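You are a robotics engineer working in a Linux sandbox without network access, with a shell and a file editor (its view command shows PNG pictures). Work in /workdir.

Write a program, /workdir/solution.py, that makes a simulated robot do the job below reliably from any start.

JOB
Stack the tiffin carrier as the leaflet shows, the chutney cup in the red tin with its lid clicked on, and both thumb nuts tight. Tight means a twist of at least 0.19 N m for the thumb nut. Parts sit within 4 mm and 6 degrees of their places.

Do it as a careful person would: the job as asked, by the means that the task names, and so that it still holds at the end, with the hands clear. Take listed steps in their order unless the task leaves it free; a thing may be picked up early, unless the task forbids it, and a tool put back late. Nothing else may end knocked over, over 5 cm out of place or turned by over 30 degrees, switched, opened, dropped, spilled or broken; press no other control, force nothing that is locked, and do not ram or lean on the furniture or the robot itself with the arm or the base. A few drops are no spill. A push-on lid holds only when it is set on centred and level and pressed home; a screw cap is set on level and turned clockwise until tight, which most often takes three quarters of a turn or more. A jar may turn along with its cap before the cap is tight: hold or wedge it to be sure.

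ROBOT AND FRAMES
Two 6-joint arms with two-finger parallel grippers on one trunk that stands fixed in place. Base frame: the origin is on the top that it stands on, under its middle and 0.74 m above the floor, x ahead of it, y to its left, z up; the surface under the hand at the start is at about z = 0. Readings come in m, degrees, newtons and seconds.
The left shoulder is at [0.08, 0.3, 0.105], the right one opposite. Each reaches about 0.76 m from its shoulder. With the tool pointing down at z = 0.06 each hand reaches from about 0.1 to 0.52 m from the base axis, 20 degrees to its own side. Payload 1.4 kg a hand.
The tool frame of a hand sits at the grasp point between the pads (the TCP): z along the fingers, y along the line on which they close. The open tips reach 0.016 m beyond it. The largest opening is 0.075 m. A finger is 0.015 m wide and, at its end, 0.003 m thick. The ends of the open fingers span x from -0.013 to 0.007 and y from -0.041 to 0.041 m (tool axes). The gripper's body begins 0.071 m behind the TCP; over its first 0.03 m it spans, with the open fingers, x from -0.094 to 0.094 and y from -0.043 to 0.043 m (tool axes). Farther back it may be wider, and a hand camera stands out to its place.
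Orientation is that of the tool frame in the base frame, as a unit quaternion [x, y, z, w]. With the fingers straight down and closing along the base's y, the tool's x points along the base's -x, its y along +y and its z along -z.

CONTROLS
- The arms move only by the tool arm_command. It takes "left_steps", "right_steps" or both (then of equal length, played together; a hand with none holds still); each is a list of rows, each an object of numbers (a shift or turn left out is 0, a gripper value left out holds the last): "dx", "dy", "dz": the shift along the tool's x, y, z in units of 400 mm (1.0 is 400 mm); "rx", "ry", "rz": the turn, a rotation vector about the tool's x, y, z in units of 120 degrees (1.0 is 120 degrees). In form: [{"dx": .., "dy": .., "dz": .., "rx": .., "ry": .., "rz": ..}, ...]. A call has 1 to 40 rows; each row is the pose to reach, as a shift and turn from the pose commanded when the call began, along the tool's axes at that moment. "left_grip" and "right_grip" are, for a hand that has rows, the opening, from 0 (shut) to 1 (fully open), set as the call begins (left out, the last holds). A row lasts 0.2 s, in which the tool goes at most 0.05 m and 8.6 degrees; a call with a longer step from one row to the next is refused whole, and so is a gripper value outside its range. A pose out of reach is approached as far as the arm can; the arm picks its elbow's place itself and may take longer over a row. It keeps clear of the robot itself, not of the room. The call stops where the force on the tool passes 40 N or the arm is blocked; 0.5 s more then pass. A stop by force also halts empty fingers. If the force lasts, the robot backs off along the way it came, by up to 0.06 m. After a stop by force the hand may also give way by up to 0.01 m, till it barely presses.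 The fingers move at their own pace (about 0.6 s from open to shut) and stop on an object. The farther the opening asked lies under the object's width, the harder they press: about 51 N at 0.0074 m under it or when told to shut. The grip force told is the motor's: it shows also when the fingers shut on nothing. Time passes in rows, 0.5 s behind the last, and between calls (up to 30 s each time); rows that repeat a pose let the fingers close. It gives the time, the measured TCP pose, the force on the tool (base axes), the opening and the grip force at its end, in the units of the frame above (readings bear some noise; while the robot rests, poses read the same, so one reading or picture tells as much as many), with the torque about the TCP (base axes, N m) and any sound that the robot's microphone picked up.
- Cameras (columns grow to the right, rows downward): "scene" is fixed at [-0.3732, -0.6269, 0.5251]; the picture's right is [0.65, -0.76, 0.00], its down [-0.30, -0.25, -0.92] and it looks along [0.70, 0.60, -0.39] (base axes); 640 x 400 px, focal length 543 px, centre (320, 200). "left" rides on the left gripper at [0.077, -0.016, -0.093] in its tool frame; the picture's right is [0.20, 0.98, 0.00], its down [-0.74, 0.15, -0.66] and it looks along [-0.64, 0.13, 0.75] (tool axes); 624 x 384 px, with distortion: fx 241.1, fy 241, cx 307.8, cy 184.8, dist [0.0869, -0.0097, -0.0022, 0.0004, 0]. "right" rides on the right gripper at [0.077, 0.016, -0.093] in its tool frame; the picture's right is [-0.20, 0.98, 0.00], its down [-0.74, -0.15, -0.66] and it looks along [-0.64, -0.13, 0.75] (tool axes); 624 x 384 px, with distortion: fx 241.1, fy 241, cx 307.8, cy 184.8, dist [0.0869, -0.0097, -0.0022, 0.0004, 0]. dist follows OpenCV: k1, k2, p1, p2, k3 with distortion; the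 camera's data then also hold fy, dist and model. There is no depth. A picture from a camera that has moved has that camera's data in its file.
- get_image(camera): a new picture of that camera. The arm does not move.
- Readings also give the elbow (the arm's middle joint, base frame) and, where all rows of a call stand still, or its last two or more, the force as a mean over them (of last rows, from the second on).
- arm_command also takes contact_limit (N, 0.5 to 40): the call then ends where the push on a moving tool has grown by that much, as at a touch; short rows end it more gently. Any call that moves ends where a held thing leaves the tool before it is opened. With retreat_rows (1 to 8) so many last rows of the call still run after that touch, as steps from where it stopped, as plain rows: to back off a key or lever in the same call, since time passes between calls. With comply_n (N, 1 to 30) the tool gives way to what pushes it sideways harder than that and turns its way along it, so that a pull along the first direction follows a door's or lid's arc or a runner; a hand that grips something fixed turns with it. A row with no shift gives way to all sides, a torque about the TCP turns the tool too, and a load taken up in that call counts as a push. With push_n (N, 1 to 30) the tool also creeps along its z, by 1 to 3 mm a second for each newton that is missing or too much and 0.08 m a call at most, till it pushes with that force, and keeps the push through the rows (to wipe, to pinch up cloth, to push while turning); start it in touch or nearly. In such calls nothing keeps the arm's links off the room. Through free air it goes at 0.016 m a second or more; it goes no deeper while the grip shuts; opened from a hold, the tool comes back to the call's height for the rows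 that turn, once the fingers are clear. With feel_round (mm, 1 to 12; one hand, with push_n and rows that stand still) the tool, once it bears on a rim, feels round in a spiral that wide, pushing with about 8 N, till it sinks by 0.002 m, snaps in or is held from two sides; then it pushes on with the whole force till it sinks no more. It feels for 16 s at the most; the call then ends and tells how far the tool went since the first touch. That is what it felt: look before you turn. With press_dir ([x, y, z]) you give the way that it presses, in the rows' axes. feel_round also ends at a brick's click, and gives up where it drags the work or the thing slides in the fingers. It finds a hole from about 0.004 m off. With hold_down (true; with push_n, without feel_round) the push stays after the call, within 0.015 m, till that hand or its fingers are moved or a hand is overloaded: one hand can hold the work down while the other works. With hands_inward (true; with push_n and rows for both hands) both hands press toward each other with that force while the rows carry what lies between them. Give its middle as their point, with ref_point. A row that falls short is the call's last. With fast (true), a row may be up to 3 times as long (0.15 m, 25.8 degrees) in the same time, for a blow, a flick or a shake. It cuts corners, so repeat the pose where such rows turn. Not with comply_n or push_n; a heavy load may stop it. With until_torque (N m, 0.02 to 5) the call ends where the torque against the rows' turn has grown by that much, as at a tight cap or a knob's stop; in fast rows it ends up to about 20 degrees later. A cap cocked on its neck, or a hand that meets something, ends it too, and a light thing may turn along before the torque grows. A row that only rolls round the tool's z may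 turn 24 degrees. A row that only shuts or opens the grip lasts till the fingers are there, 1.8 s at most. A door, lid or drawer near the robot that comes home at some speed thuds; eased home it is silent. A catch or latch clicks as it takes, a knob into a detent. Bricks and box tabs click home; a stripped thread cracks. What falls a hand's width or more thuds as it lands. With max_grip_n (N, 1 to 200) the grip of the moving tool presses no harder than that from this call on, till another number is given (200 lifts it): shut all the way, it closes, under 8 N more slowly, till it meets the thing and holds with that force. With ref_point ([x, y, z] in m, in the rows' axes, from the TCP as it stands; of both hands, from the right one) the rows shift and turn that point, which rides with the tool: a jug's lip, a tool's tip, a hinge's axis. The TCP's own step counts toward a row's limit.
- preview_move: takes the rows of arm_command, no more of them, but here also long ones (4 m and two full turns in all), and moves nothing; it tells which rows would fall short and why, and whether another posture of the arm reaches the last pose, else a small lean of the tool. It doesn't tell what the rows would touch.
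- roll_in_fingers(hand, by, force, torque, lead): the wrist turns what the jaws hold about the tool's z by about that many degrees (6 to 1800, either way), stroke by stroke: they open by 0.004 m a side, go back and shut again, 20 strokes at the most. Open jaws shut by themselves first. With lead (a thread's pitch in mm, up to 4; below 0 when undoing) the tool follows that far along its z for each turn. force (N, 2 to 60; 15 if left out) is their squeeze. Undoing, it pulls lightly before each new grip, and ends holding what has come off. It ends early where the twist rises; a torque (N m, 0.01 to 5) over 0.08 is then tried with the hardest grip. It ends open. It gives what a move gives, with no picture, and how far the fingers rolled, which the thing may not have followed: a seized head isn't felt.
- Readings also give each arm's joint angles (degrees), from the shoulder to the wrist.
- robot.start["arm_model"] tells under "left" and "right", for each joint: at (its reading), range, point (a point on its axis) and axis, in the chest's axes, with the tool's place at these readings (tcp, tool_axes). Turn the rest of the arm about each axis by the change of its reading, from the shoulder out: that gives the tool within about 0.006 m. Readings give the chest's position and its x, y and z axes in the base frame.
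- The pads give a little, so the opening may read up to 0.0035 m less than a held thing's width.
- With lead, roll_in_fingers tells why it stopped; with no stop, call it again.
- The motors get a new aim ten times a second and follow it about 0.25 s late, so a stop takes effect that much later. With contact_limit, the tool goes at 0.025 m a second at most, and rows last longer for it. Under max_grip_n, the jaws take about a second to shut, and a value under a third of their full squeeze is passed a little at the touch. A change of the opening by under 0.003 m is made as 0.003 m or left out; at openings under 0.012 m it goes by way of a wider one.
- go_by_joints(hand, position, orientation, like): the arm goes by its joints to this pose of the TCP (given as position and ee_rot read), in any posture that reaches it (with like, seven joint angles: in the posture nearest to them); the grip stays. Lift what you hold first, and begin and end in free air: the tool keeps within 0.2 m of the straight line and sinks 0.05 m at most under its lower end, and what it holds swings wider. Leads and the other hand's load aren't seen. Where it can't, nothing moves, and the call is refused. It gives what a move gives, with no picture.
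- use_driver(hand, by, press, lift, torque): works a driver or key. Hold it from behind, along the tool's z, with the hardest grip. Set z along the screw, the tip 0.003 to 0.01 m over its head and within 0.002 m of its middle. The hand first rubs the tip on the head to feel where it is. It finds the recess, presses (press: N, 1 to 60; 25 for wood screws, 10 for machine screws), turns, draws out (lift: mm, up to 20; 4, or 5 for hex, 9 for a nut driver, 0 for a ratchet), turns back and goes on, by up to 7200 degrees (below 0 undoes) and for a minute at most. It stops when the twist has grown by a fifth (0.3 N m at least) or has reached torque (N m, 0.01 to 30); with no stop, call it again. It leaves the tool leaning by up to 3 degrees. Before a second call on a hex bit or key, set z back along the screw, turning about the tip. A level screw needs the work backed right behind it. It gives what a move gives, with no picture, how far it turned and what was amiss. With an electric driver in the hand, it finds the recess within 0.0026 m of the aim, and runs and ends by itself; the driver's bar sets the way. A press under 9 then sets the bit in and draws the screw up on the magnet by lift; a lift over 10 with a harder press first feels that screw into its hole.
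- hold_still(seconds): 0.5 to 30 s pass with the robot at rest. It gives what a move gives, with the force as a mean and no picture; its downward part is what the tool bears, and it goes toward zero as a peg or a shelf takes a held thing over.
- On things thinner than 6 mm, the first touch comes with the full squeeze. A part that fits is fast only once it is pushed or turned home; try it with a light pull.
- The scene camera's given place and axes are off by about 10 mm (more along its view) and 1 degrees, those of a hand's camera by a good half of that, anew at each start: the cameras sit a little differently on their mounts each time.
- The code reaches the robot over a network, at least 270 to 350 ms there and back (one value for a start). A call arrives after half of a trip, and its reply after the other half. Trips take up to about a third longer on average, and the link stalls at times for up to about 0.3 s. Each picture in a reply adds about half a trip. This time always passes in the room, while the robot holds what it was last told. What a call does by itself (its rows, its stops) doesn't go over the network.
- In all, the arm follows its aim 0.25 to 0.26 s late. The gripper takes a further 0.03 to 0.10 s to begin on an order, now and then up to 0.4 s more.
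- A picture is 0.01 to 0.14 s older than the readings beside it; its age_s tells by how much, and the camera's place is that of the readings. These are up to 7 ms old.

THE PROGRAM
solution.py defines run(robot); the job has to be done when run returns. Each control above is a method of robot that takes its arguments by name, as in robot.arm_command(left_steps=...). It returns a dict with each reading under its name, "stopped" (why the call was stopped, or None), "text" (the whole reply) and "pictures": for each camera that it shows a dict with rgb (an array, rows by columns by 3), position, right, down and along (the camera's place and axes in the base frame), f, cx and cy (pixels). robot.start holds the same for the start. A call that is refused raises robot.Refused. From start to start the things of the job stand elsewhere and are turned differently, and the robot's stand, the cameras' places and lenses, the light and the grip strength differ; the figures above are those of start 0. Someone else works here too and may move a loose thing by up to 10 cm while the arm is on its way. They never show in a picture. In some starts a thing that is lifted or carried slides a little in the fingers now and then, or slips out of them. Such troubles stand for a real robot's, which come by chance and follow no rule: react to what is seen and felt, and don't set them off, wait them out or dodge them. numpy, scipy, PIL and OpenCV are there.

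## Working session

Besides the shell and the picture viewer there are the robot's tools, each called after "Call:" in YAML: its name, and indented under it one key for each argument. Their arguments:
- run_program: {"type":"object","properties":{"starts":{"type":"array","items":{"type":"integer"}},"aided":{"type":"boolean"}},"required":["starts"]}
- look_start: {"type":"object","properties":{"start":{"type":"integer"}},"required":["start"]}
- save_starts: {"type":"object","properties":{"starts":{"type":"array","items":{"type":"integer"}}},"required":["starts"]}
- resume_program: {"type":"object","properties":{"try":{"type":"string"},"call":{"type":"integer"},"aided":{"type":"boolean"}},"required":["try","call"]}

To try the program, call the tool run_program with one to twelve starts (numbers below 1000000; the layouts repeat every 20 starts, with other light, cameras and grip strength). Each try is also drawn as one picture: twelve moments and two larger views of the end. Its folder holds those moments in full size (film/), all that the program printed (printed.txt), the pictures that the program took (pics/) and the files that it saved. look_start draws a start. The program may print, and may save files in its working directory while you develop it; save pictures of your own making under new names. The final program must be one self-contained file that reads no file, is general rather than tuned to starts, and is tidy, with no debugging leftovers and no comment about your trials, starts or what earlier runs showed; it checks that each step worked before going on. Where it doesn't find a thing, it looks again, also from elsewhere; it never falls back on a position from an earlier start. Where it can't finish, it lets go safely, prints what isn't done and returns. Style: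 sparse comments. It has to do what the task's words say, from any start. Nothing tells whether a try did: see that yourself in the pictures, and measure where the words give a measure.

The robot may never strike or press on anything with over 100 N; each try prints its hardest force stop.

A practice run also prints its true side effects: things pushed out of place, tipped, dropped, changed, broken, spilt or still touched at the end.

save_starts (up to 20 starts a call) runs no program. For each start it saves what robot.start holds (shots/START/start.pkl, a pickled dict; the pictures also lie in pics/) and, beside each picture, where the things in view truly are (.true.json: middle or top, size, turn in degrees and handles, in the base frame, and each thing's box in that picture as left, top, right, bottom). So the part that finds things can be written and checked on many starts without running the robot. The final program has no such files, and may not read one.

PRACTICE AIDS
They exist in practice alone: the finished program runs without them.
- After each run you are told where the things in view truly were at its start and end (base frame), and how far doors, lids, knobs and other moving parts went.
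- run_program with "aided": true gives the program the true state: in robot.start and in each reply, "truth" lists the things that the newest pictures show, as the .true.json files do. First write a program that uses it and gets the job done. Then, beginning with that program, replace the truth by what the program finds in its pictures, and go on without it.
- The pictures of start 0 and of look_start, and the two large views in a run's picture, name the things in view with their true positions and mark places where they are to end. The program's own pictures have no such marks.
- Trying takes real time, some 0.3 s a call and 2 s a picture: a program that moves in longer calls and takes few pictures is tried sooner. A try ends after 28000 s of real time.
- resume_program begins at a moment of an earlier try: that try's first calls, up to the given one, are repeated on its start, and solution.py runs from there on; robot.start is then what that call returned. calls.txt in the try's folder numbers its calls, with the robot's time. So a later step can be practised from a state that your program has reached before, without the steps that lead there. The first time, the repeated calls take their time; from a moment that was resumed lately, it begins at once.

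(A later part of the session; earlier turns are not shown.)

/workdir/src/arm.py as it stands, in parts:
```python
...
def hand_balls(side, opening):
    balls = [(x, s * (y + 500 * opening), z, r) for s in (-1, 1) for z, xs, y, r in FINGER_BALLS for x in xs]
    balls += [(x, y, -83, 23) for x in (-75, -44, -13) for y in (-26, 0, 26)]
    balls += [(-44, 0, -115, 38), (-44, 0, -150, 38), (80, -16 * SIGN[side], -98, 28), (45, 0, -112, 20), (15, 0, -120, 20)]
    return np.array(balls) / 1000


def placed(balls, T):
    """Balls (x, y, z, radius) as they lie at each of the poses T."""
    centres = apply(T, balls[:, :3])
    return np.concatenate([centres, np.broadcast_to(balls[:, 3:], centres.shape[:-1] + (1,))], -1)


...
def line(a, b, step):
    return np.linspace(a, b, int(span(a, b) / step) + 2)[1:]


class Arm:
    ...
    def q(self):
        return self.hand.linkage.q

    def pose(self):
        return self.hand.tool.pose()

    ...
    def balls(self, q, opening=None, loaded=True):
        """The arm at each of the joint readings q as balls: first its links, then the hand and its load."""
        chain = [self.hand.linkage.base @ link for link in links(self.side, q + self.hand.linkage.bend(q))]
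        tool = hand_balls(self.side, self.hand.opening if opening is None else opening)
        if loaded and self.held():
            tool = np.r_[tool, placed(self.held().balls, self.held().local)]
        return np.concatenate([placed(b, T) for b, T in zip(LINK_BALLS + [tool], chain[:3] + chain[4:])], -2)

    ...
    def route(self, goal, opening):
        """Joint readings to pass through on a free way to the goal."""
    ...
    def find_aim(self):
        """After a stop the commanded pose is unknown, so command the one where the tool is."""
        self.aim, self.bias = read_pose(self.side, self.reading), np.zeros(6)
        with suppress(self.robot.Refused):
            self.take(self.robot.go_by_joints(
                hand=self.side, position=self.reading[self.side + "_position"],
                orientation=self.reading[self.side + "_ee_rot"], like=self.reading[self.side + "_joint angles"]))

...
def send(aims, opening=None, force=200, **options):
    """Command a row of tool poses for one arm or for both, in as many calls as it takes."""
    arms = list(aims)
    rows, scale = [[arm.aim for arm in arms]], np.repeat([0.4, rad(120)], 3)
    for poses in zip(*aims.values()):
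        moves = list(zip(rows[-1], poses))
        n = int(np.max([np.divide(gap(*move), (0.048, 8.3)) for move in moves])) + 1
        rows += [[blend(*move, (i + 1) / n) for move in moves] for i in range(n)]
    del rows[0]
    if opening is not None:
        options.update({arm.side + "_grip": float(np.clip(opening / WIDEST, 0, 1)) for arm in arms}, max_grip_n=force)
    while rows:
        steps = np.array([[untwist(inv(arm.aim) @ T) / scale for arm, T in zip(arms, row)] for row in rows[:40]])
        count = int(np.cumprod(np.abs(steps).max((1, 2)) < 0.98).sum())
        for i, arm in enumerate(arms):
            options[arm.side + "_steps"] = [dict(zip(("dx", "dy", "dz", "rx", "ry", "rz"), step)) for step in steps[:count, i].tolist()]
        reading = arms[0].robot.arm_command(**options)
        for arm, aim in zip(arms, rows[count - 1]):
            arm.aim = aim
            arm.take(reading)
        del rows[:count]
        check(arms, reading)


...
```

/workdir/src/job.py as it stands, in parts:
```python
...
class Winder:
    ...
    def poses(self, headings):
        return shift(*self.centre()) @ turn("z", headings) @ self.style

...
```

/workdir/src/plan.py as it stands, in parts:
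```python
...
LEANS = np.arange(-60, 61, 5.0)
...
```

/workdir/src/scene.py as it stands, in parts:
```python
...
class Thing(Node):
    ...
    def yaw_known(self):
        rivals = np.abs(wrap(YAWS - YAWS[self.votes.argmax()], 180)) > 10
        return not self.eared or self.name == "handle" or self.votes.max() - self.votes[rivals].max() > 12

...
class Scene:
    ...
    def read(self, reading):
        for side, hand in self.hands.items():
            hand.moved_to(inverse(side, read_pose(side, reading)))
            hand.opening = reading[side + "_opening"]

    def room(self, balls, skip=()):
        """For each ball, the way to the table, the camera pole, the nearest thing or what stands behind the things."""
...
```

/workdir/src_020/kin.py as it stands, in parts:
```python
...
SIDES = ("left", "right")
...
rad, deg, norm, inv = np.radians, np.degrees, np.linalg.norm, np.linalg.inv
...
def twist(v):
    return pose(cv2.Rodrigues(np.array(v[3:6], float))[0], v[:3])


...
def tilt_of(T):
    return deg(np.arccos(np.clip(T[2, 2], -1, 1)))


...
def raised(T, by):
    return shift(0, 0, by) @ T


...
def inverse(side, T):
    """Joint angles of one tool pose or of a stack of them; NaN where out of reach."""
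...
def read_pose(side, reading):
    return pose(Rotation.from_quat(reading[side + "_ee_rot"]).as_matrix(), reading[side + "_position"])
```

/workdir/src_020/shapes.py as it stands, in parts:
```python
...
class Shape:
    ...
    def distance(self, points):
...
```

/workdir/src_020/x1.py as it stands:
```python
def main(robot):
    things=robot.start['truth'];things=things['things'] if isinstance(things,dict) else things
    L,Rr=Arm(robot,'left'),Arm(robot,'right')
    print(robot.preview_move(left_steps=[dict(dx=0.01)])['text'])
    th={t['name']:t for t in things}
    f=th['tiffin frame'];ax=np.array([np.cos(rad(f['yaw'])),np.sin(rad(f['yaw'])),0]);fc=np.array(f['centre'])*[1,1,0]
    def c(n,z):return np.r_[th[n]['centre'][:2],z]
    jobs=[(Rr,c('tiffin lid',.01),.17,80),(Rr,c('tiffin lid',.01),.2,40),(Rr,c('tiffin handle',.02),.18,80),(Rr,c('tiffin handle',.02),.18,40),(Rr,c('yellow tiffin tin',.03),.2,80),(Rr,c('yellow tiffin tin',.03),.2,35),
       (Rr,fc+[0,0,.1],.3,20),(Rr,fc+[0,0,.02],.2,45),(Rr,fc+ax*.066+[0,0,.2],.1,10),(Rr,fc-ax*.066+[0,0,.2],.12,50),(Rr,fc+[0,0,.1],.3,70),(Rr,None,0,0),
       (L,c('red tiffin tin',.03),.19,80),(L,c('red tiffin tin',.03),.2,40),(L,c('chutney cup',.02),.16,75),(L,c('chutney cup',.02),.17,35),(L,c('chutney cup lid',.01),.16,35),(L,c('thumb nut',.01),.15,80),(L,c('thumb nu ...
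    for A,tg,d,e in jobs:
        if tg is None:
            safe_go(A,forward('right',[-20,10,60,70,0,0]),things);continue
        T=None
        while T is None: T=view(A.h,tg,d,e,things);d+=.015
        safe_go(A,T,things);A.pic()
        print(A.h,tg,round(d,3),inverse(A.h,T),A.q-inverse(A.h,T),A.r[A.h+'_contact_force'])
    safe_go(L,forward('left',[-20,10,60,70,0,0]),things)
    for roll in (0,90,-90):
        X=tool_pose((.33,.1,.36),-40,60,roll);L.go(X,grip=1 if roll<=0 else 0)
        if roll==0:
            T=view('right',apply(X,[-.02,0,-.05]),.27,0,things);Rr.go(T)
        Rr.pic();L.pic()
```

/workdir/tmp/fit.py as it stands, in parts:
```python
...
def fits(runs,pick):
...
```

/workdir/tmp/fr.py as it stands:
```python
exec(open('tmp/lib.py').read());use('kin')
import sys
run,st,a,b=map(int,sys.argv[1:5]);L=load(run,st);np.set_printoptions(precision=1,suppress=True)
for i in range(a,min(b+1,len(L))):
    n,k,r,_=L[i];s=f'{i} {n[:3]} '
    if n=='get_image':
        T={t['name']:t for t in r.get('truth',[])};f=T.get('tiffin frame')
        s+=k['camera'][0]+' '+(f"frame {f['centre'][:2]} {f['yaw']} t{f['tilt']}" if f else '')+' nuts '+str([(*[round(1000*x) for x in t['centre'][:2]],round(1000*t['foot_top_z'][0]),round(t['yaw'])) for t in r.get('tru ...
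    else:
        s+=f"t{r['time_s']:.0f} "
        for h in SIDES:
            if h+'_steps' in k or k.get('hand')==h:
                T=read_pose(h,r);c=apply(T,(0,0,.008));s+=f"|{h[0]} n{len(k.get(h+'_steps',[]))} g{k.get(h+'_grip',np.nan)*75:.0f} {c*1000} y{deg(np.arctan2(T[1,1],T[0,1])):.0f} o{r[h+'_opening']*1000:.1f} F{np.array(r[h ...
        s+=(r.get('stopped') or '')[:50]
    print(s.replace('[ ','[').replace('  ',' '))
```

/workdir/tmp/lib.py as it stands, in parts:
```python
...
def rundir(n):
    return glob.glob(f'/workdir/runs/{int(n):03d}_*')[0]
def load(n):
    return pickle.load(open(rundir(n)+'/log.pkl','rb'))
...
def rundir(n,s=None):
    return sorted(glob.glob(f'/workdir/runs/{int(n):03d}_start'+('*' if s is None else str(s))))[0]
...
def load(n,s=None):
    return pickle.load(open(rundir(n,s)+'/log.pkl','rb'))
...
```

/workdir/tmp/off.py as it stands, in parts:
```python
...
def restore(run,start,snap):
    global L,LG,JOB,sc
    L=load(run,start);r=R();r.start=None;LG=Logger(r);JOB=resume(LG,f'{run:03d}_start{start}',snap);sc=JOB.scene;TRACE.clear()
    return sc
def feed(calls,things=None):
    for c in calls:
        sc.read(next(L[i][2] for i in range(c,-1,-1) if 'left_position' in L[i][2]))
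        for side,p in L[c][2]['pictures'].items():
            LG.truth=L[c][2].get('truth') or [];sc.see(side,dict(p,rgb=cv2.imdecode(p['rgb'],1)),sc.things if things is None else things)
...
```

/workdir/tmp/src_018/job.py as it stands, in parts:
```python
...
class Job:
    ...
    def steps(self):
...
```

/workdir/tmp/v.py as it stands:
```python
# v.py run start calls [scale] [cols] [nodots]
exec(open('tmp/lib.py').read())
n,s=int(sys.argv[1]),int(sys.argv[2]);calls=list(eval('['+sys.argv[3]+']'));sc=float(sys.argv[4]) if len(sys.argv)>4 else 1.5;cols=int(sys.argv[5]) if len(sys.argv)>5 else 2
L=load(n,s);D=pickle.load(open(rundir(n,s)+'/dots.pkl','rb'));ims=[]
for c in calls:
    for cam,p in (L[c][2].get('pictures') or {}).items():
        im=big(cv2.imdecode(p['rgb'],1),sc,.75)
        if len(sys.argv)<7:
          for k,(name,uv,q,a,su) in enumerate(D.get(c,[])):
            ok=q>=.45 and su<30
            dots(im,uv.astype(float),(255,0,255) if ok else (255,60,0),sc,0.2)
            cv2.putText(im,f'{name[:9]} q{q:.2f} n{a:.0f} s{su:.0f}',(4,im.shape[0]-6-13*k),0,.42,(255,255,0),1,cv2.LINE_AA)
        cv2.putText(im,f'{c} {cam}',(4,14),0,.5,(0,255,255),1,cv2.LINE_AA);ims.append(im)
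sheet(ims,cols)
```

```bash
cd /workdir; cat > tmp/t30.py <<'EOF'
exec(open('tmp/off.py').read())
sc=restore(22,29,90)
for i in (4,5,6,7,8):
    st=JOB.steps[i];t=st.thing;H=st.hold
    B=placed(hand_balls('left',H.gape),H.poses);d=(t.shape.distance(B[...,:3].reshape(-1,3)).reshape(B.shape[:3])-B[...,3]).min(2)*1000
    if i==7:print(t.name);print(np.round(d[0]).astype(int).reshape(41,25)[20::2,::2])
    elif i==6:print(t.name);print(np.round(d[:13:2,:25]).astype(int))
    else:print(t.name,np.round(d[0]).astype(int))
for r,s in((22,22),(22,29),(22,36),(20,0),(20,3),(20,6)):
    f=sorted(glob.glob(rundir(r,s)+'/snap_*'),key=lambda x:int(x.split('_')[-1][:-4]))[0];sc=restore(r,s,int(f.split('_')[-1][:-4]));print(r,s,[t.name for t in sc.things if not t.yaw_known()])
sc=restore(22,25,232)
for a in JOB.arms:print(a.side,a.q,a.pose()[:3,3],a.room(a.balls(a.q[None])).min(),a.room(a.balls(a.rest[None])).min())
a=JOB.arms[1]
for k in range(6):
    t0=time.time()
    try:print(len(a.route(a.rest,a.hand.opening)),time.time()-t0)
    except Blocked:print('blocked',time.time()-t0)
B=a.balls(line(a.q,a.rest,.03));print((sc.room(B).min(1)*1000).round(),(a.room(B).min(1)*1000).round())
EOF
OMP_NUM_THREADS=1 python tmp/t30.py
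```

```text
chutney cup [7 7 7 7 7 7 7 7 7 7 7 7 7 7 7 7 7 7 7 7 7 7 7 7 7 7 7 7 7 7 7 7 7 7 7 7 7 7 7 7 7 7 7 7 7 7 7 7 7 7 7 7 7 7 7 7 7 7 7 7 7 7 7 7 7 7 7 7]
cup lid [7 7 7 7 7 7 7 7 7 7 7 7 7 7 7 7 7 7 7 7 7 7 7 7 7 7 7 7 7 7 7 7 7 7 7 7 7 7 7 7 7 7 7 7 7 7 7 7 7 7 7 7 7 7 7 7 7 7 7 7 7 7 7 7 7 7 7 7]
tiffin lid
[[-6 -6 -2  1  1  1  0  0  0  1  2  3  4  4  4  5  5  5  5  5  5  5  5  5  4]
 [-6 -6 -4 -4 -4 -2  0  0  0  1  2  3  4  4  4  5  5  5  5  5  5  5  5  5  4]
 [-9 -9 -9 -5 -6 -5 -1  0  0  1  2  3  4  4  4  5  5  5  5  5  5  5  5  5  4]
 [-6 -6 -2  1  1  1  0  0  0  1  2  3  4  4  4  5  5  5  5  5  5  5  5  5  4]
 [-6 -6 -2  1  1  1  0  0  0  1  2  3  4  4  4  5  5  5  5  5  5  5  5  5  4]
 [-6 -6 -2  1  1  1  0  0  0  1  2  3  4  4  4  5  5  5  5  5  5  5  5  5  4]
 [-6 -6 -2  1  1  1  0  0  0  1  2  3  4  4  4  5  5  5  5  5  5  5  5  5  4]]
handle
[[  6   8   8   8   8   8   8   8   8   8   8   8   8]
 [  3   8   8   8   8   8   8   8   8   8   8   8   8]
 [ -2   4   8   8   8   8   8   8   8   8   8   8   8]
 [ -7   0   8   8   8   8   8   8   8   8   8   8   8]
 [ -8  -4   7   8   8   8   8   8   8   8   8   8   8]
 [ -9  -4   3   8   8   8   8   8   8   8   8   8   8]
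 [ -9  -4   0   7   8   8   8   8   8   8   8   8   8]
 [ -8  -3   1   8   8   8   8   8   8   8   8   8   8]
 [ -9  -4  -2   5   8   8   8   8   8   8   8   8   5]
 [ -9  -8  -5   2   7   7   8   8   8   7   7   7   2]
 [-11 -10  -6  -1   4   4   7   7   5   3   4   3  -1]]
first thumb nut [7 7 7 7 7 7 7 7 7 7 7 7 7 7 7 7 7 7 7 7 7 7 7 7 7 7 7 7 7 7 7 7 7 7 7 7 7 7 7 7 7 7 7 7 7 7 7 7 7 7 7 7 7 7 7 7 7 7 7 7 7 7 7 7 7 7 7 7]
22 22 []
22 29 []
22 36 []
20 0 []
20 3 []
20 6 []
left [ 40.1 -25.2  85.4  81.8   0.   -0.2] [0.2 0.4 0.3] 0.049456573633624885 0.049635939589832596
right [ 77.7  -5.  138.5 -36.2  17.2  -0.6] [0.2 0.1 0.2] 0.021713243359999787 0.042126915011430545
4 1.861884593963623
3 2.7557928562164307
3 2.0114572048187256
3 2.9654862880706787
2 3.6253886222839355
2 1.6040935516357422
[ 18.   8.  -4. -15. -28. -14.   2.  -2.  -2.  13.  10.  -9.   5.  23.  42.  54.  54.  54.  54.  54.  54.  54.  54.  54.  54.  54.  54.  54.  54.  54.  54.  54.  54.  54.  54.  54.  54.  54.  54.] [ 18.   8.  -4. -15. -28. -14.   2.  -2.  -2.  13.  10.  -9.   5.  23.  42.  54.  54.  54.  54.  54.  54.  54.  54.  54.  54.  54.  54.  54.  54.  54.  54.  54.  54.  54.  54.  54.  54.  48.  42.]
```

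```bash
cd /workdir; for d in runs/019_* runs/020_* runs/022_*; do grep -h "note sweeps" $d/trace.txt | head -1 | cut -c13-120; grep -h " wound " $d/trace.txt | sed 's/.*| frame//' | sed 's/.*\] \[/[/' | awk -v d=$d '{a[NR]=$0} END{if(NR)print d, NR, a[1], a[int(NR/3)], a[int(2*NR/3)], a[NR-1], a[NR]}'; done; grep -n "def pull" -A3 src_020/job.py
```

```text
note sweeps [(-0.066, np.float64(-5.0), np.float64(-60.0), 50), (0.066, np.float64(-265.0), np.float64(-320.
runs/019_start0 36 [378, 20, 0, 213, 180, 0] [378, -3, 0, 213, 157, 0] [365, -3, 0, 213, 150, 0] [356, -4, 0, 213, 144, 0] [355, -5, 0, 213, 143, 0]
note sweeps [(-0.066, np.float64(-5.0), np.float64(-110.0), 55), (0.066, np.float64(-270.0), np.float64(-375
runs/019_start3 17 [356, -92, 0, 213, -85, 0] [355, -92, 0, 213, -88, 0] [355, -94, 0, 213, -88, 0] [354, -95, 0, 213, -89, 0] [355, -95, 0, 213, -90, 0]
note sweeps [(-0.066, -10, -65, 50), (0.066, -265, -320, 50)]
runs/020_start0 37 [380, 20, 0, 213, 177, 0] [371, 3, 0, 213, 166, 0] [365, 2, 0, 213, 167, 0] [357, 1, 0, 213, 164, 0] [357, 2, 0, 213, 164, 0]
note sweeps [(-0.066, -10, -110, 55), (0.066, -275, -375, 35)]
runs/020_start3 21 [358, -85, 0, 213, -86, 0] [356, -84, 0, 213, -86, 0] [354, -83, 0, 213, -88, 0] [351, -85, 0, 213, -89, 0] [352, -84, 0, 213, -90, 0]
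note sweeps [(0.066, -355, -455, 45), (-0.066, -260, -360, 60)]
runs/022_start22 22 [404, 17, 0, 213, -115, 0] [404, 16, 0, 213, -112, 0] [402, 20, 0, 213, -114, 0] [402, 20, 0, 213, -115, 0] [399, 19, 0, 213, -118, 0]
note sweeps [(-0.066, 0, -70, 50), (0.066, -255, -325, 45)]
runs/022_start29 30 [293, 28, 0, 213, -6, 0] [277, 20, 0, 214, -11, 0] [261, 15, 0, 214, -16, 1] [251, 10, 0, 213, -18, 0] [247, 10, 0, 213, -24, 0]
note sweeps [(0.066, -25, -85, 60), (-0.066, -285, -345, 40)]
runs/022_start36 66 [403, -180, 0, 213, -150, 0] [404, -181, 0, 213, -167, 0] [396, -182, 0, 213, -168, 0] [395, -186, 0, 213, -171, 0] [392, -183, 0, 213, -180, 0]
101:    def pull(self):
102-        """A shift of the hand that steers the carrier back to where it stood."""
103-        return np.clip(0.5 * (self.home - self.centre()), -0.004, 0.004) * (1, 1, 0)
104-
```

```bash
cd /workdir; python tmp/fr.py 22 36 552 572 | cut -c1-200; python tmp/v.py 22 36 "557,560,563,566" 1.1 2
```

```text
552 arm t1230 |l n7 g38 [458.9 -149.  229.5] y33 o37.9 F[-5.1 5.9 -3.6] |r n7 g38 [347.8 -211.2 227.1] y134 o37.7 F[0. -2.2 2.5] 
553 arm t1233 |l n10 g38 [460.5 -149.3 228.2] y63 o37.9 F[-3.7 7. -3.3] |r n10 g38 [345.4 -213.3 222.9] y164 o37.7 F[-2.7 1.5 -3.5] 
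554 get l frame [0.404, -0.179] -149.0 t0 nuts [(347, -213, 208, -142), (460, -145, 208, -97)]
555 arm t1237 |l n14 g24 [460.8 -144.3 229.2] y5 o25.2 F[-2.2 1.2 0.5] |r n14 g24 [347.4 -211.2 226.3] y105 o25.4 F[-0.3 -1.6 0.1] 
556 arm t1241 |l n14 g38 [459.4 -149.6 228.8] y63 o38.4 F[-3.9 6.2 -3.7] |r n14 g38 [344.9 -212.1 222.4] y164 o38.4 F[-3.2 0.9 -4.4] 
557 get r frame [0.403, -0.18] -150.0 t0 nuts [(346, -213, 208, 160), (460, -147, 208, -154)]
558 arm t1245 |l n14 g24 [462.5 -145.9 229.4] y5 o26.2 F[-5.3 4.6 0.3] |r n14 g24 [347.6 -208.8 225.8] y105 o26.2 F[4.2 0.1 3.6] 
559 arm t1249 |l n14 g38 [461.5 -152.4 228.9] y63 o38.2 F[-1.6 3.9 -0.9] |r n14 g38 [344.4 -214.6 222. ] y164 o38.2 F[-3.5 2.4 -4. ] 
560 get l frame [0.405, -0.18] -152.0 t0 nuts [(346, -211, 208, 99), (463, -149, 208, 147)]
561 arm t1253 |l n14 g24 [463.6 -145.5 230.1] y4 o25.0 F[-1.5 2.2 -1.3] |r n14 g24 [344.1 -208.7 226. ] y105 o25.9 F[-1.6 -1.3 0.1] 
562 arm t1257 |l n13 g38 [461.4 -152.6 228.9] y63 o37.9 F[-4.7 7.7 -4.7] |r n13 g38 [344.1 -210.9 223.3] y164 o37.9 F[-4.5 2.2 -4.6] 
563 get r frame [0.405, -0.18] -153.0 t0 nuts [(346, -210, 207, 43), (464, -151, 207, 95)]
564 arm t1261 |l n14 g24 [465.6 -147.2 229.8] y5 o25.4 F[-2.  2.1 -0.8] |r n14 g24 [346.3 -205.6 226.4] y105 o25.4 F[-1.1 0.2 -0.4] 
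565 arm t1265 |l n14 g38 [464.5 -155.8 230.5] y63 o38.4 F[-4.4 7.7 -4.1] |r n14 g38 [345.4 -210.2 222.4] y164 o38.4 F[-3.4 0.3 -3.7] 
566 get l frame [0.407, -0.18] -156.0 t0 nuts [(346, -207, 207, -19), (467, -154, 207, 28)]
567 arm t1268 |l n14 g24 [459.2 -161.8 233. ] y41 o23.3 F[-0.3 0.3 -0.2] |r n14 g24 [346.3 -206.4 224. ] y144 o26.2 F[-1.5 1.4 0.4] stopped in row 6 (left hand): the held thing left 
568 go_ t1269 |l n0 gnan [459.5 -161.6 232.9] y41 o23.3 F[-0.5 0.8 0.3] 
569 go_ t1270 |r n0 gnan [346.2 -206.1 224. ] y144 o26.2 F[-0.9 0.4 -1.1] 
570 arm t1271 |l n3 gnan [459.1 -161.5 242.4] y41 o23.3 F[-5.  4.5 -2.6] 
571 arm t1272 |r n1 g38 [346.1 -206.  224. ] y144 o38.2 F[0.4 -0.6 0.3] 
572 arm t1274 |r n5 gnan [345.4 -205.6 251.1] y144 o38.2 F[-3.6 0.2 -3.9] 
```

View /workdir/tmp/a.png

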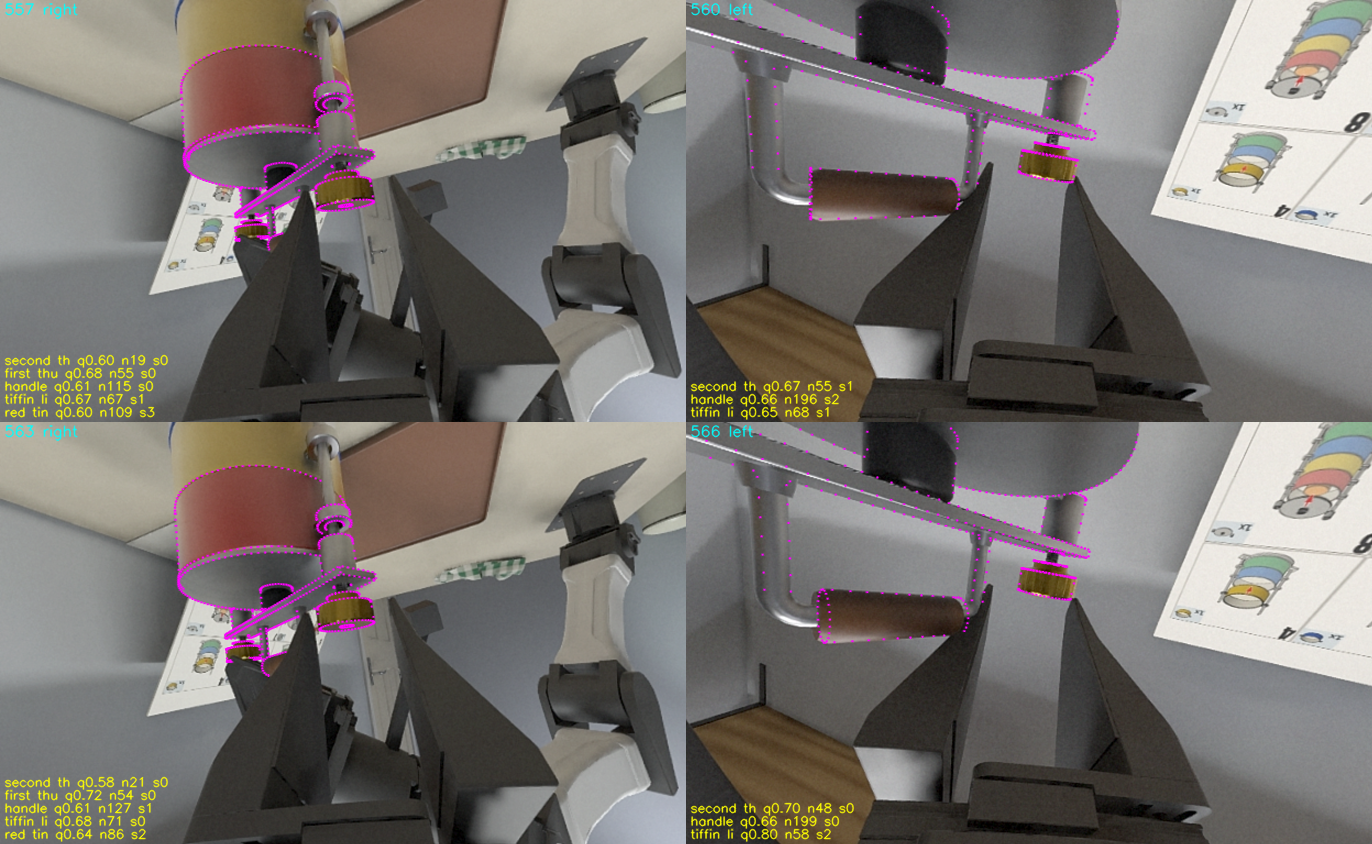

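```bash
cd /workdir; cat > tmp/t31.py <<'EOF'
exec(open('tmp/off.py').read())
for r,s in((22,36),(22,29),(22,22),(20,0),(20,3)):
    f=sorted(glob.glob(rundir(r,s)+'/snap_*'),key=lambda x:int(x.split('_')[-1][:-4]))[-1];c0=int(f.split('_')[-1][:-4]);sc=restore(r,s,c0)
    F=pickle.load(open(rundir(r,s)+'/fits.pkl','rb'));H=JOB.steps[-1].hold
    for side in SIDES:
        out=[]
        for x in F:
            if x['call']>c0 and x['side']==side and 'nut' in x['name'] and x['q']>.5:
                N=sc.hands[side].camera.local@x['C']
                if norm(N[:3,3])<.035:
                    tool=x['camera']@inv(sc.hands[side].camera.local);lean=180-tilt_of(tool);st=raised(H.poses[0,np.abs(LEANS-lean).argmin()],.0015)
                    d=(inv(st)[:3,3]-N[:3,3]);up=inv(st)[:3,2];fw=inv(st)[:3,0]
                    out.append((x['call'],lean,d@fw*1000,d[1]*1000,d@up*1000))
        o=np.array(out)[1:];print(r,s,side,'lean',np.median(o[:,1]).round(),'fw/side/up median',np.median(o[:,2:],0),'sd',o[:,2:].std(0));print('    up',o[:14,4],'\n    fw',o[:14,2])
EOF
OMP_NUM_THREADS=1 python tmp/t31.py
```

```text
22 36 left lean 60.0 fw/side/up median [-0.9 -0.1 -1.6] sd [2.9 1.9 2.5]
    up [ 6.4  8.2  5.2 -2.4 -3.5 -1.7 -4.9 -2.8 -2.4 -2.5 -2.  -2.7 -1.3 -1.6] 
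    fw [ -0.9  -4.3 -17.6  -0.6  -1.4  -0.9  -0.6  -0.1   0.   -0.2  -0.4  -0.5  -1.2   0.4]
22 36 right lean 40.0 fw/side/up median [-1.   2.3 -2. ] sd [1.  1.5 0.7]
    up [-1.3 -2.8 -1.6 -2.  -2.2 -2.9 -1.8 -2.6 -2.5 -1.9 -2.4 -2.4 -2.1 -1.6] 
    fw [-0.5  0.6 -1.  -1.3  0.3  0.6  1.1 -0.2 -0.7 -0.7 -1.7 -0.6  0.5 -2.1]
22 29 left lean 50.0 fw/side/up median [ 0.9  2.6 -1.9] sd [1.  2.3 1.3]
    up [-3.  -3.1 -1.9 -2.5 -1.6 -2.1 -1.6 -0.6 -2.4 -1.8 -1.9 -2.7 -1.   2.3] 
    fw [2.  2.5 1.3 1.3 0.4 1.4 0.9 0.5 0.2 1.3 0.5 0.9 1.3 0.5]
22 29 right lean 45.0 fw/side/up median [ 0.3  0.3 -3. ] sd [1.4 1.  1.5]
    up [-3.3 -3.5 -3.  -2.7 -4.2 -3.4 -3.7 -2.6 -3.1 -2.1 -3.1 -3.9 -2.5 -2.2] 
    fw [ 0.5  0.3  1.3 -1.  -0.3 -0.3  0.1  2.6  0.2 -1.2 -0.7 -0.3  0.5  1. ]
22 22 left lean 45.0 fw/side/up median [ 0.8  1.6 -3.2] sd [1.2 1.2 0.7]
    up [-3.7 -3.2 -3.  -3.8 -2.4 -3.6 -2.5 -3.4 -3.2 -2.7 -1.1 -3.5] 
    fw [ 0.6  1.5  0.7 -0.3 -1.2  1.   2.5  1.3 -0.1  0.8  2.1 -1.6]
22 22 right lean 60.0 fw/side/up median [ 0.6  2.3 -3. ] sd [1.8 2.2 1.4]
    up [-3.6 -3.1 -3.2 -3.3 -2.6 -1.8 -3.  -2.9 -4.5 -3.2 -3.  -3.   1.9] 
    fw [ 0.6  1.2  0.4  4.   0.1  0.8 -0.4  1.5  1.  -0.4 -1.7 -1.1  5.1]
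20 0 left lean 50.0 fw/side/up median [ 1.2  0.2 -1.1] sd [5.1 1.8 3.2]
    up [-2.  -3.1 -2.  -2.1 -2.5 -2.9 -4.  -3.  -2.2 -5.  -2.  -1.9 -3.5 -2.5] 
    fw [ 1.9  2.5  1.4  1.3  0.1  0.7 -1.6  1.1  0.1  0.6 -0.5  0.7  0.9 -0.8]
20 0 right lean 50.0 fw/side/up median [ 1.8  1.4 -0.5] sd [1.8 1.4 1.2]
    up [-2.6 -3.4 -0.7  0.2  0.  -0.3 -0.8 -0.2  0.3 -1.4  0.3  0.1  1.9 -2. ] 
    fw [7.2 5.  3.3 2.5 1.6 3.7 0.7 1.8 1.3 3.3 1.9 2.  1.2 2.2]
20 3 left lean 55.0 fw/side/up median [-1.  -0.  -3.3] sd [2.8 1.4 0.5]
    up [-4.6 -3.5 -3.8 -2.5 -3.6 -3.7 -3.  -3.6 -2.6 -3.4 -3.3 -3.3 -3.3 -2.4] 
    fw [-1.5 -1.  -1.2  1.5  0.4 -0.9 -0.3 -0.1  0.6 -0.2 -1.5 -1.  -1.4 -5.9]
20 3 right lean 35.0 fw/side/up median [ 1.9  2.5 -2. ] sd [0.8 0.4 0.4]
    up [-1.7 -2.  -2.8 -2.3 -2.  -2.6 -1.7 -1.5 -1.5] 
    fw [ 0.9  1.3  2.4 -0.   1.9  2.   2.5  2.7  1.6]
```

```bash
cd /workdir; cat > tmp/t32.py <<'EOF'
exec(open('tmp/off.py').read())
sc=restore(22,36,541);aim=JOB.arms[0].aim
for c in range(542,600):
    n,k,r,_=L[c]
    if n=='go_by_joints' and k['hand']=='left':aim=read_pose('left',L[c-1][2] if 'left_position' in L[c-1][2] else r)
    if n=='arm_command' and 'left_steps' in k:
        v=np.array(list(k['left_steps'][-1].values()));aim=aim@twist(v*np.repeat([.4,rad(120)],3));T=read_pose('left',r);qa,q=inverse('left',aim),inverse('left',T)
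        print(c,'aim',aim[:3,3]*1000,'got',T[:3,3]*1000,'q',q,'err',q-qa,'lean',round(180-tilt_of(T)),'F',r['left_contact_force'],'reach' in r['text'])
EOF
OMP_NUM_THREADS=1 python tmp/t32.py; grep -n "JOINT_LOW\|JOINT_HIGH" src/kin.py | head -3; grep -n -A8 "def joint_margin" src/kin.py;  awk '$1>=541 && $1<=567' runs/022_start36/trace.txt | grep "miss\|jump"
```

```text
545 aim [ 441.2 -116.5  233.9] got [ 437.2 -118.3  247.3] q [-44.9  24.4  67.   27.3  11.5   4.3] err [ 0.3 -1.6  1.  -1.8  2.1 -0.8] lean 62 F [-4.3, 5.2, -3.1] False
549 aim [ 453.1 -132.4  233.3] got [ 446.4 -129.6  240.7] q [-45.1  28.   63.1  27.7  11.3   4.1] err [ 0.3 -1.4  0.6  0.6  2.2  0.5] lean 62 F [-3.5, 4.1, -3.3] False
552 aim [ 457.5 -141.2  216.8] got [ 455.1 -143.   233.3] q [-45.6  32.1  58.5  28.2  10.8   4.1] err [ 0.2 -1.5  0.4 -1.4  2.   0.8] lean 62 F [-5.1, 5.9, -3.6] False
553 aim [ 456.6 -143.3  215.9] got [ 454.3 -146.   232.1] q [-53.5  36.   51.3  34.2 -22.  -15.2] err [ 0.1 -1.8  0.8 -1.7  1.9  1.4] lean 61 F [-3.7, 7.0, -3.3] False
555 aim [ 460.9 -135.1  215.8] got [ 460.3 -137.3  233. ] q [-38.6  49.7  25.4  53.3  40.1  26.5] err [-0.3 -0.1 -2.7  0.4 -0.8 -1. ] lean 62 F [-2.2, 1.2, 0.5] False
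556 aim [ 456.1 -143.1  215.3] got [ 453.2 -146.2  232.7] q [-53.5  35.5  52.2  33.6 -21.6 -15.3] err [ 0.2 -2.   0.9 -1.8  2.4  1.2] lean 61 F [-3.9, 6.2, -3.7] False
558 aim [ 461.9 -137.2  214.5] got [ 461.9 -138.9  233.2] q [-38.7  50.5  24.   53.6  39.9  26.7] err [-0.3 -0.2 -2.9  0.4 -0.8 -0.6] lean 62 F [-5.3, 4.6, 0.3] False
559 aim [ 457.8 -147.2  214.7] got [ 455.3 -149.1  232.8] q [-53.6  37.   49.6  34.7 -22.2 -15.2] err [ 0.1 -1.9  0.7 -1.5  2.   1.4] lean 61 F [-1.6, 3.9, -0.9] False
561 aim [ 461.8 -136.6  216.9] got [ 463.1 -138.5  233.9] q [-38.5  53.2  18.6  56.6  40.3  27. ] err [-0.2  1.7 -6.2  2.  -0.5 -0.5] lean 62 F [-1.5, 2.2, -1.3] False
562 aim [ 457.7 -146.4  215.2] got [ 455.2 -149.3  232.8] q [-53.7  37.2  49.4  34.9 -22.3 -15.2] err [ 0.  -1.6  0.2 -1.2  1.8  1.4] lean 61 F [-4.7, 7.7, -4.7] False
564 aim [ 463.7 -138.9  216.1] got [ 465.  -140.1  233.5] q [-38.5  50.1  25.4  51.6  40.   25.8] err [-0.3 -0.  -3.1  0.5 -1.3 -1. ] lean 62 F [-2.0, 2.1, -0.8] False
565 aim [ 461.3 -150.6  214.6] got [ 458.3 -152.5  234.3] q [-53.6  38.2  47.6  35.1 -22.3 -15.3] err [ 0.  -2.5  1.6 -2.3  1.8  1.2] lean 62 F [-4.4, 7.7, -4.1] False
567 aim [ 464.7 -139.7  216.5] got [ 454.6 -156.4  236.7] q [-49.   33.9  55.4  28.5   0.3  -1.5] err [-10.7 -17.7  29.8 -24.1 -41.1 -28.3] lean 62 F [-0.3, 0.3, -0.2] False
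570 aim [ 456.  -157.5  234. ] got [ 454.5 -156.1  246.1] q [-49.   34.3  52.8  30.3   0.3  -1.4] err [-0.  -1.7  1.2 -1.4  0.   0.1] lean 63 F [-5.0, 4.5, -2.6] False
573 aim [387.4 -97.8 301.4] got [396.2 -98.9 289.7] q [ -35.3   11.9  101.5   -8.6   36.2 -111.3] err [ 0.3  1.5 -0.8  1.2 -1.   0.8] lean 78 F [5.1, -2.5, 1.2] False
580 aim [ 450.9 -129.6  233.7] got [ 449.5 -126.4  240.6] q [-45.   28.9  61.   30.    9.9   3.7] err [ 0.4 -1.7  1.9 -1.5  0.8 -0.9] lean 61 F [-4.3, 5.6, -3.7] False
585 aim [ 460.  -141.   224.6] got [ 459.4 -137.4  231.4] q [-45.3  32.8  56.7  30.5   9.4   3.6] err [ 0.3 -1.6  1.7 -1.2  0.5  0.2] lean 60 F [-4.7, 6.2, -2.6] False
588 aim [ 468.4 -153.9  215.2] got [ 468.1 -151.4  223.9] q [-45.7  37.   52.   30.7   9.    3.6] err [ 0.2 -1.7  1.9 -1.6  0.4  0.3] lean 61 F [-5.1, 6.9, -4.3] False
589 aim [ 467.9 -155.1  214.9] got [ 467.9 -154.2  224.1] q [-49.8  37.4  51.3  30.9  -7.8  -6.1] err [ 0.3 -1.5  1.6 -1.7  1.1  0.8] lean 61 F [-5.1, 6.6, -3.8] False
591 aim [ 470.9 -149.9  214.3] got [ 471.7 -150.3  224.5] q [-41.8  42.6  41.7  38.   25.2  14.1] err [-0.3 -1.4  1.1 -1.6 -1.5 -1.3] lean 61 F [-6.0, 4.9, 0.5] False
592 aim [ 467.1 -155.6  214.8] got [ 466.8 -152.1  224. ] q [-49.6  36.9  52.1  30.9  -7.4  -5.8] err [ 0.5 -2.   2.1 -1.6  1.6  1.1] lean 60 F [-4.8, 7.1, -5.0] False
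594 aim [ 471.4 -150.4  213.8] got [ 471.2 -148.3  224.2] q [-41.8  42.2  42.3  38.2  25.1  14.4] err [-0.2 -2.1  2.  -1.6 -1.7 -1. ] lean 61 F [-7.7, 5.3, 0.1] False
595 aim [ 467.6 -156.9  214.4] got [ 466.9 -154.8  223. ] q [-49.9  37.7  50.9  31.4  -8.   -6.1] err [ 0.3 -1.6  1.6 -1.3  1.1  0.9] lean 60 F [-5.6, 6.4, -3.8] False
597 aim [ 471. -150.  216.] got [ 471.8 -149.1  223.6] q [-41.8  42.7  41.4  38.6  24.9  14.3] err [-0.3 -1.6  1.8 -1.6 -1.8 -1.1] lean 61 F [-4.5, 3.2, -0.1] False
598 aim [ 466.9 -156.4  214.9] got [ 467.  -154.8  222.9] q [-50.   37.9  50.4  31.8  -8.4  -6.3] err [ 0.2 -1.1  0.7 -0.8  0.7  0.7] lean 60 F [-3.2, 4.8, -2.0] False
108:JOINT_LOW = np.array([-148.0, -88.0, 2.0, -88.0, -88.0, -118.0])
109:JOINT_HIGH = np.array([148.0, 118.0, 175.0, 88.0, 88.0, 118.0])
166:    room = np.minimum(q - JOINT_LOW, JOINT_HIGH - q)
165:def joint_margin(q):
166-    room = np.minimum(q - JOINT_LOW, JOINT_HIGH - q)
167-    room[..., 2] = np.minimum(room[..., 2], q[..., 2] - 25)
168-    return np.nan_to_num(room.min(-1), nan=-90.0)
169-
170-
171-def read_pose(side, reading):
172-    return pose(Rotation.from_quat(reading[side + "_ee_rot"]).as_matrix(), reading[side + "_position"])
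173-
 551 1226.5   miss right second thumb nut n=13 q=0.44 s=0
```

```bash
cd /workdir; grep " play l" runs/022_start36/trace.txt | awk '($1>=225 && $1<=345) || ($1>425 && $1<545)' | sed 's/ s \[[^]]*\]//; s/  */ /g' | cut -c1-170 | awk 'NR%2==0'; python - <<'EOF'
exec(open('/workdir/tmp/lib.py').read())
L=load(22,36)
for c in (277,278,279,448,449):
    r=L[c][2];print(c,L[c][0],r.get('left_position'),r.get('left_ee_rot'),r.get('stopped'))
EOF
```

```text
 239 558.2 play l [ 40. -25. 85. 82. 0. -1.] err [-0.1 0.03 0.09 -0.11 -0.09 -0.05] mm [ 0.4 0.2 -0.3] bias [0. 0. 0. 0. 0. 0.]
 269 613.2 play l [ 40. -25. 85. 82. 0. 0.] err [ 0.16 0.04 0.55 -0.24 0.32 -0.11] mm [ 0.8 0.1 -2.5] bias [0. 0. 0. 0. 0. 0.]
 312 720.5 play l [ -32. 6. 110. 24. 50. -106.] err [ 0.21 -0.09 -0.02 -0.01 -0.25 -0.18] mm [1.8 1. 0.3] bias [0. 0. 0. 0. 0. 0.]
 474 1058.2 play l [-63. 0. 118. -18. -6. -13.] err [-0.03 -0.66 0.24 -1.3 1.41 0.24] mm [-3.7 -1.8 8.7] bias [0. 0. 0. 0. 0. 0.]
 500 1103.7 play l [ 40. -25. 85. 82. 0. 0.] err [ 0.4 0.85 1.91 -2.24 2.08 0.45] mm [10.2 3.1 -8.3] bias [0. 0. 0. 0. 0. 0.]
 509 1130.5 play l [ 40. -25. 85. 82. 0. 0.] err [-0.03 0.7 1.81 -2.31 2.06 0.1 ] mm [11.2 1.6 -7.1] bias [0. 0. 0. 0. 0. 0.]
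 528 1181.8 play l [-29. 5. 131. -50. 46. -2.] err [-0. 1.1 -0.6 -2.52 1.21 -1.61] mm [-0.4 -3.5 4.1] bias [0. 0. 0. 0. 0. 0.]
277 arm_command [0.2158, 0.4313, 0.3023] [-0.326, 0.887, 0.11, 0.307] None
278 arm_command [0.2163, 0.4311, 0.3025] [-0.325, 0.888, 0.109, 0.307] stopped in row 10 (right hand): the held thing left the tool; the commanded pose is now the measured one
279 go_by_joints [0.2163, 0.4311, 0.3025] [-0.325, 0.888, 0.109, 0.307] None
448 arm_command [0.221, 0.4325, 0.2995] [-0.325, 0.888, 0.101, 0.309] stopped in row 5 (right hand): the held thing left the tool; the commanded pose is now the measured one
449 go_by_joints [0.2214, 0.4323, 0.2994] [-0.324, 0.889, 0.1, 0.309] None
```

```bash
cd /workdir; grep " play l" runs/022_start36/trace.txt | awk '($1>=267 && $1<=510)' | sed 's/ s \[[^]]*\]//; s/  */ /g' | cut -c1-140; python - <<'EOF'
exec(open('/workdir/tmp/lib.py').read())
L=load(22,36)
for c in list(range(275,282))+list(range(444,453)):
    r=L[c][2];print(c,L[c][0],[k for k in L[c][1] if 'steps' in k],r.get('left_position'),r.get('left_joint angles'),(r.get('stopped') or '')[:30])
print(L[448][2]['text'][:600])
EOF
```

```text
 269 613.2 play l [ 40. -25. 85. 82. 0. 0.] err [ 0.16 0.04 0.55 -0.24 0.32 -0.11] mm [ 0.8 0.1 -2.5] bias [0. 0. 0. 0. 0. 0.]
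 302 704.5 play l [ -32. 5. 111. 25. 49. -106.] err [ 0.53 0.71 -1.35 -0.08 0.59 0.24] mm [ 6.1 -0.4 4.9] bias [0. 0. 0. 0. 0. 0.]
 312 720.5 play l [ -32. 6. 110. 24. 50. -106.] err [ 0.21 -0.09 -0.02 -0.01 -0.25 -0.18] mm [1.8 1. 0.3] bias [0. 0. 0. 0. 0. 0.]
 359 815.2 play l [-51. -3. 135. -23. 1. -41.] err [ 1.04 0.81 -0.85 -1.02 1.44 -0.2 ] mm [ 6.5 -1.9 4.7] bias [0. 0. 0. 0. 0. 0.]
 369 830.5 play l [-50. -3. 134. -24. 3. -42.] err [ 0.44 0.25 -0.18 -0.12 0.27 -0.09] mm [ 2.8 0.8 -0. ] bias [0. 0. 0. 0. 0. 0.]
 402 894.9 play l [-34. 6. 133. -54. 34. 5.] err [ 0.34 0.94 -0.96 -1.45 0.3 -1.17] mm [ 4.5 -1.4 5. ] bias [0. 0. 0. 0. 0. 0.]
 412 911.2 play l [-32. 10. 109. -27. 41. 46.] err [ 0.46 0.63 -1.19 -0.41 0.36 -0.66] mm [5. 0.5 5.2] bias [0. 0. 0. 0. 0. 0.]
 441 961.9 play l [ 40. -25. 85. 82. 0. 0.] err [ 0.38 0.4 1.14 -1.2 1.42 -0.15] mm [ 5.7 1.1 -4.8] bias [0. 0. 0. 0. 0. 0.]
 474 1058.2 play l [-63. 0. 118. -18. -6. -13.] err [-0.03 -0.66 0.24 -1.3 1.41 0.24] mm [-3.7 -1.8 8.7] bias [0. 0. 0. 0. 0. 0.]
 484 1072.8 play l [-63. -1. 118. -19. -4. -13.] err [ 0.31 0.14 -0.12 -0.4 1.21 -0.03] mm [-0.3 -1.4 1.5] bias [0. 0. 0. 0. 0. 0.]
 500 1103.7 play l [ 40. -25. 85. 82. 0. 0.] err [ 0.4 0.85 1.91 -2.24 2.08 0.45] mm [10.2 3.1 -8.3] bias [0. 0. 0. 0. 0. 0.]
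 507 1121.6 play l [-31. 25. 59. 72. 54. -82.] err [-0.1 0.3 -0.53 0.23 1.08 1.3 ] mm [-2.2 -0.8 2.6] bias [0. 0. 0. 0. 0. 0.]
 509 1130.5 play l [ 40. -25. 85. 82. 0. 0.] err [-0.03 0.7 1.81 -2.31 2.06 0.1 ] mm [11.2 1.6 -7.1] bias [0. 0. 0. 0. 0. 0.]
275 get_image [] None None 
276 arm_command ['right_steps'] [0.2159, 0.4313, 0.3022] [-40.4, -25.1, 0.0, 85.2, 81.9, 89.7, 0.0] 
277 arm_command ['right_steps'] [0.2158, 0.4313, 0.3023] [-40.4, -25.1, 0.0, 85.1, 81.9, 89.7, 0.0] 
278 arm_command ['right_steps'] [0.2163, 0.4311, 0.3025] [-40.4, -25.1, 0.0, 85.1, 81.9, 89.6, 0.0] stopped in row 10 (right hand)
279 go_by_joints [] [0.2163, 0.4311, 0.3025] [-40.4, -25.1, 0.0, 85.1, 81.9, 89.5, 0.0] 
280 arm_command ['right_steps'] [0.2163, 0.4311, 0.3025] [-40.4, -25.1, 0.0, 85.1, 81.9, 89.5, 0.0] 
281 arm_command ['right_steps'] [0.2163, 0.4311, 0.3025] [-40.4, -25.1, 0.0, 85.1, 81.9, 89.6, 0.0] 
444 arm_command ['right_steps'] [0.2212, 0.4323, 0.2989] [-40.6, -24.6, 0.0, 85.8, 81.0, 88.5, 0.1] 
445 get_image [] None None 
446 arm_command ['right_steps'] [0.2212, 0.4324, 0.2992] [-40.6, -24.6, 0.0, 85.7, 81.0, 88.5, 0.1] 
447 arm_command ['right_steps'] [0.2211, 0.4324, 0.2993] [-40.6, -24.6, 0.0, 85.7, 81.0, 88.5, 0.1] 
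448 arm_command ['right_steps'] [0.221, 0.4325, 0.2995] [-40.6, -24.6, 0.0, 85.7, 81.0, 88.5, 0.1] stopped in row 5 (right hand):
449 go_by_joints [] [0.2214, 0.4323, 0.2994] [-40.6, -24.6, 0.0, 85.7, 81.0, 88.4, 0.0] 
450 arm_command ['right_steps'] [0.2214, 0.4324, 0.2994] [-40.6, -24.6, 0.0, 85.7, 81.0, 88.4, 0.0] 
451 arm_command ['right_steps'] [0.2214, 0.4323, 0.2994] [-40.6, -24.6, 0.0, 85.7, 81.0, 88.4, 0.0] 
452 arm_command ['right_steps'] [0.2214, 0.4323, 0.2994] [-40.6, -24.6, 0.0, 85.7, 81.0, 88.4, 0.0] 
time_s: 979.6
left_position: [0.221, 0.4325, 0.2995]
left_ee_rot: [-0.325, 0.888, 0.101, 0.309]
left_contact_force: [0.6, -0.1, -2.2]
left_torque: [0.04, -0.06, -0.1]
left_opening: 0.0749
left_grip_force: 0.1
left_joint angles: [-40.6, -24.6, 0.0, 85.7, 81.0, 88.5, 0.1]
left_elbow: [-0.008, 0.2409, 0.3451]
right_position: [0.3104, -0.0191, 0.0762]
right_ee_rot: [0.72, -0.645, -0.196, -0.166]
right_contact_force: [0.0, -0.8, -2.5]
right_torque: [0.02, -0.04, 0.01]
right_opening: 0.0
right_grip_force: 27.7
right_joint angles: [42.6, 13.2, 0.0, 101.8, 47.0, 65.9, -49.8]
right_elbow: [0.1193, -0.2
```

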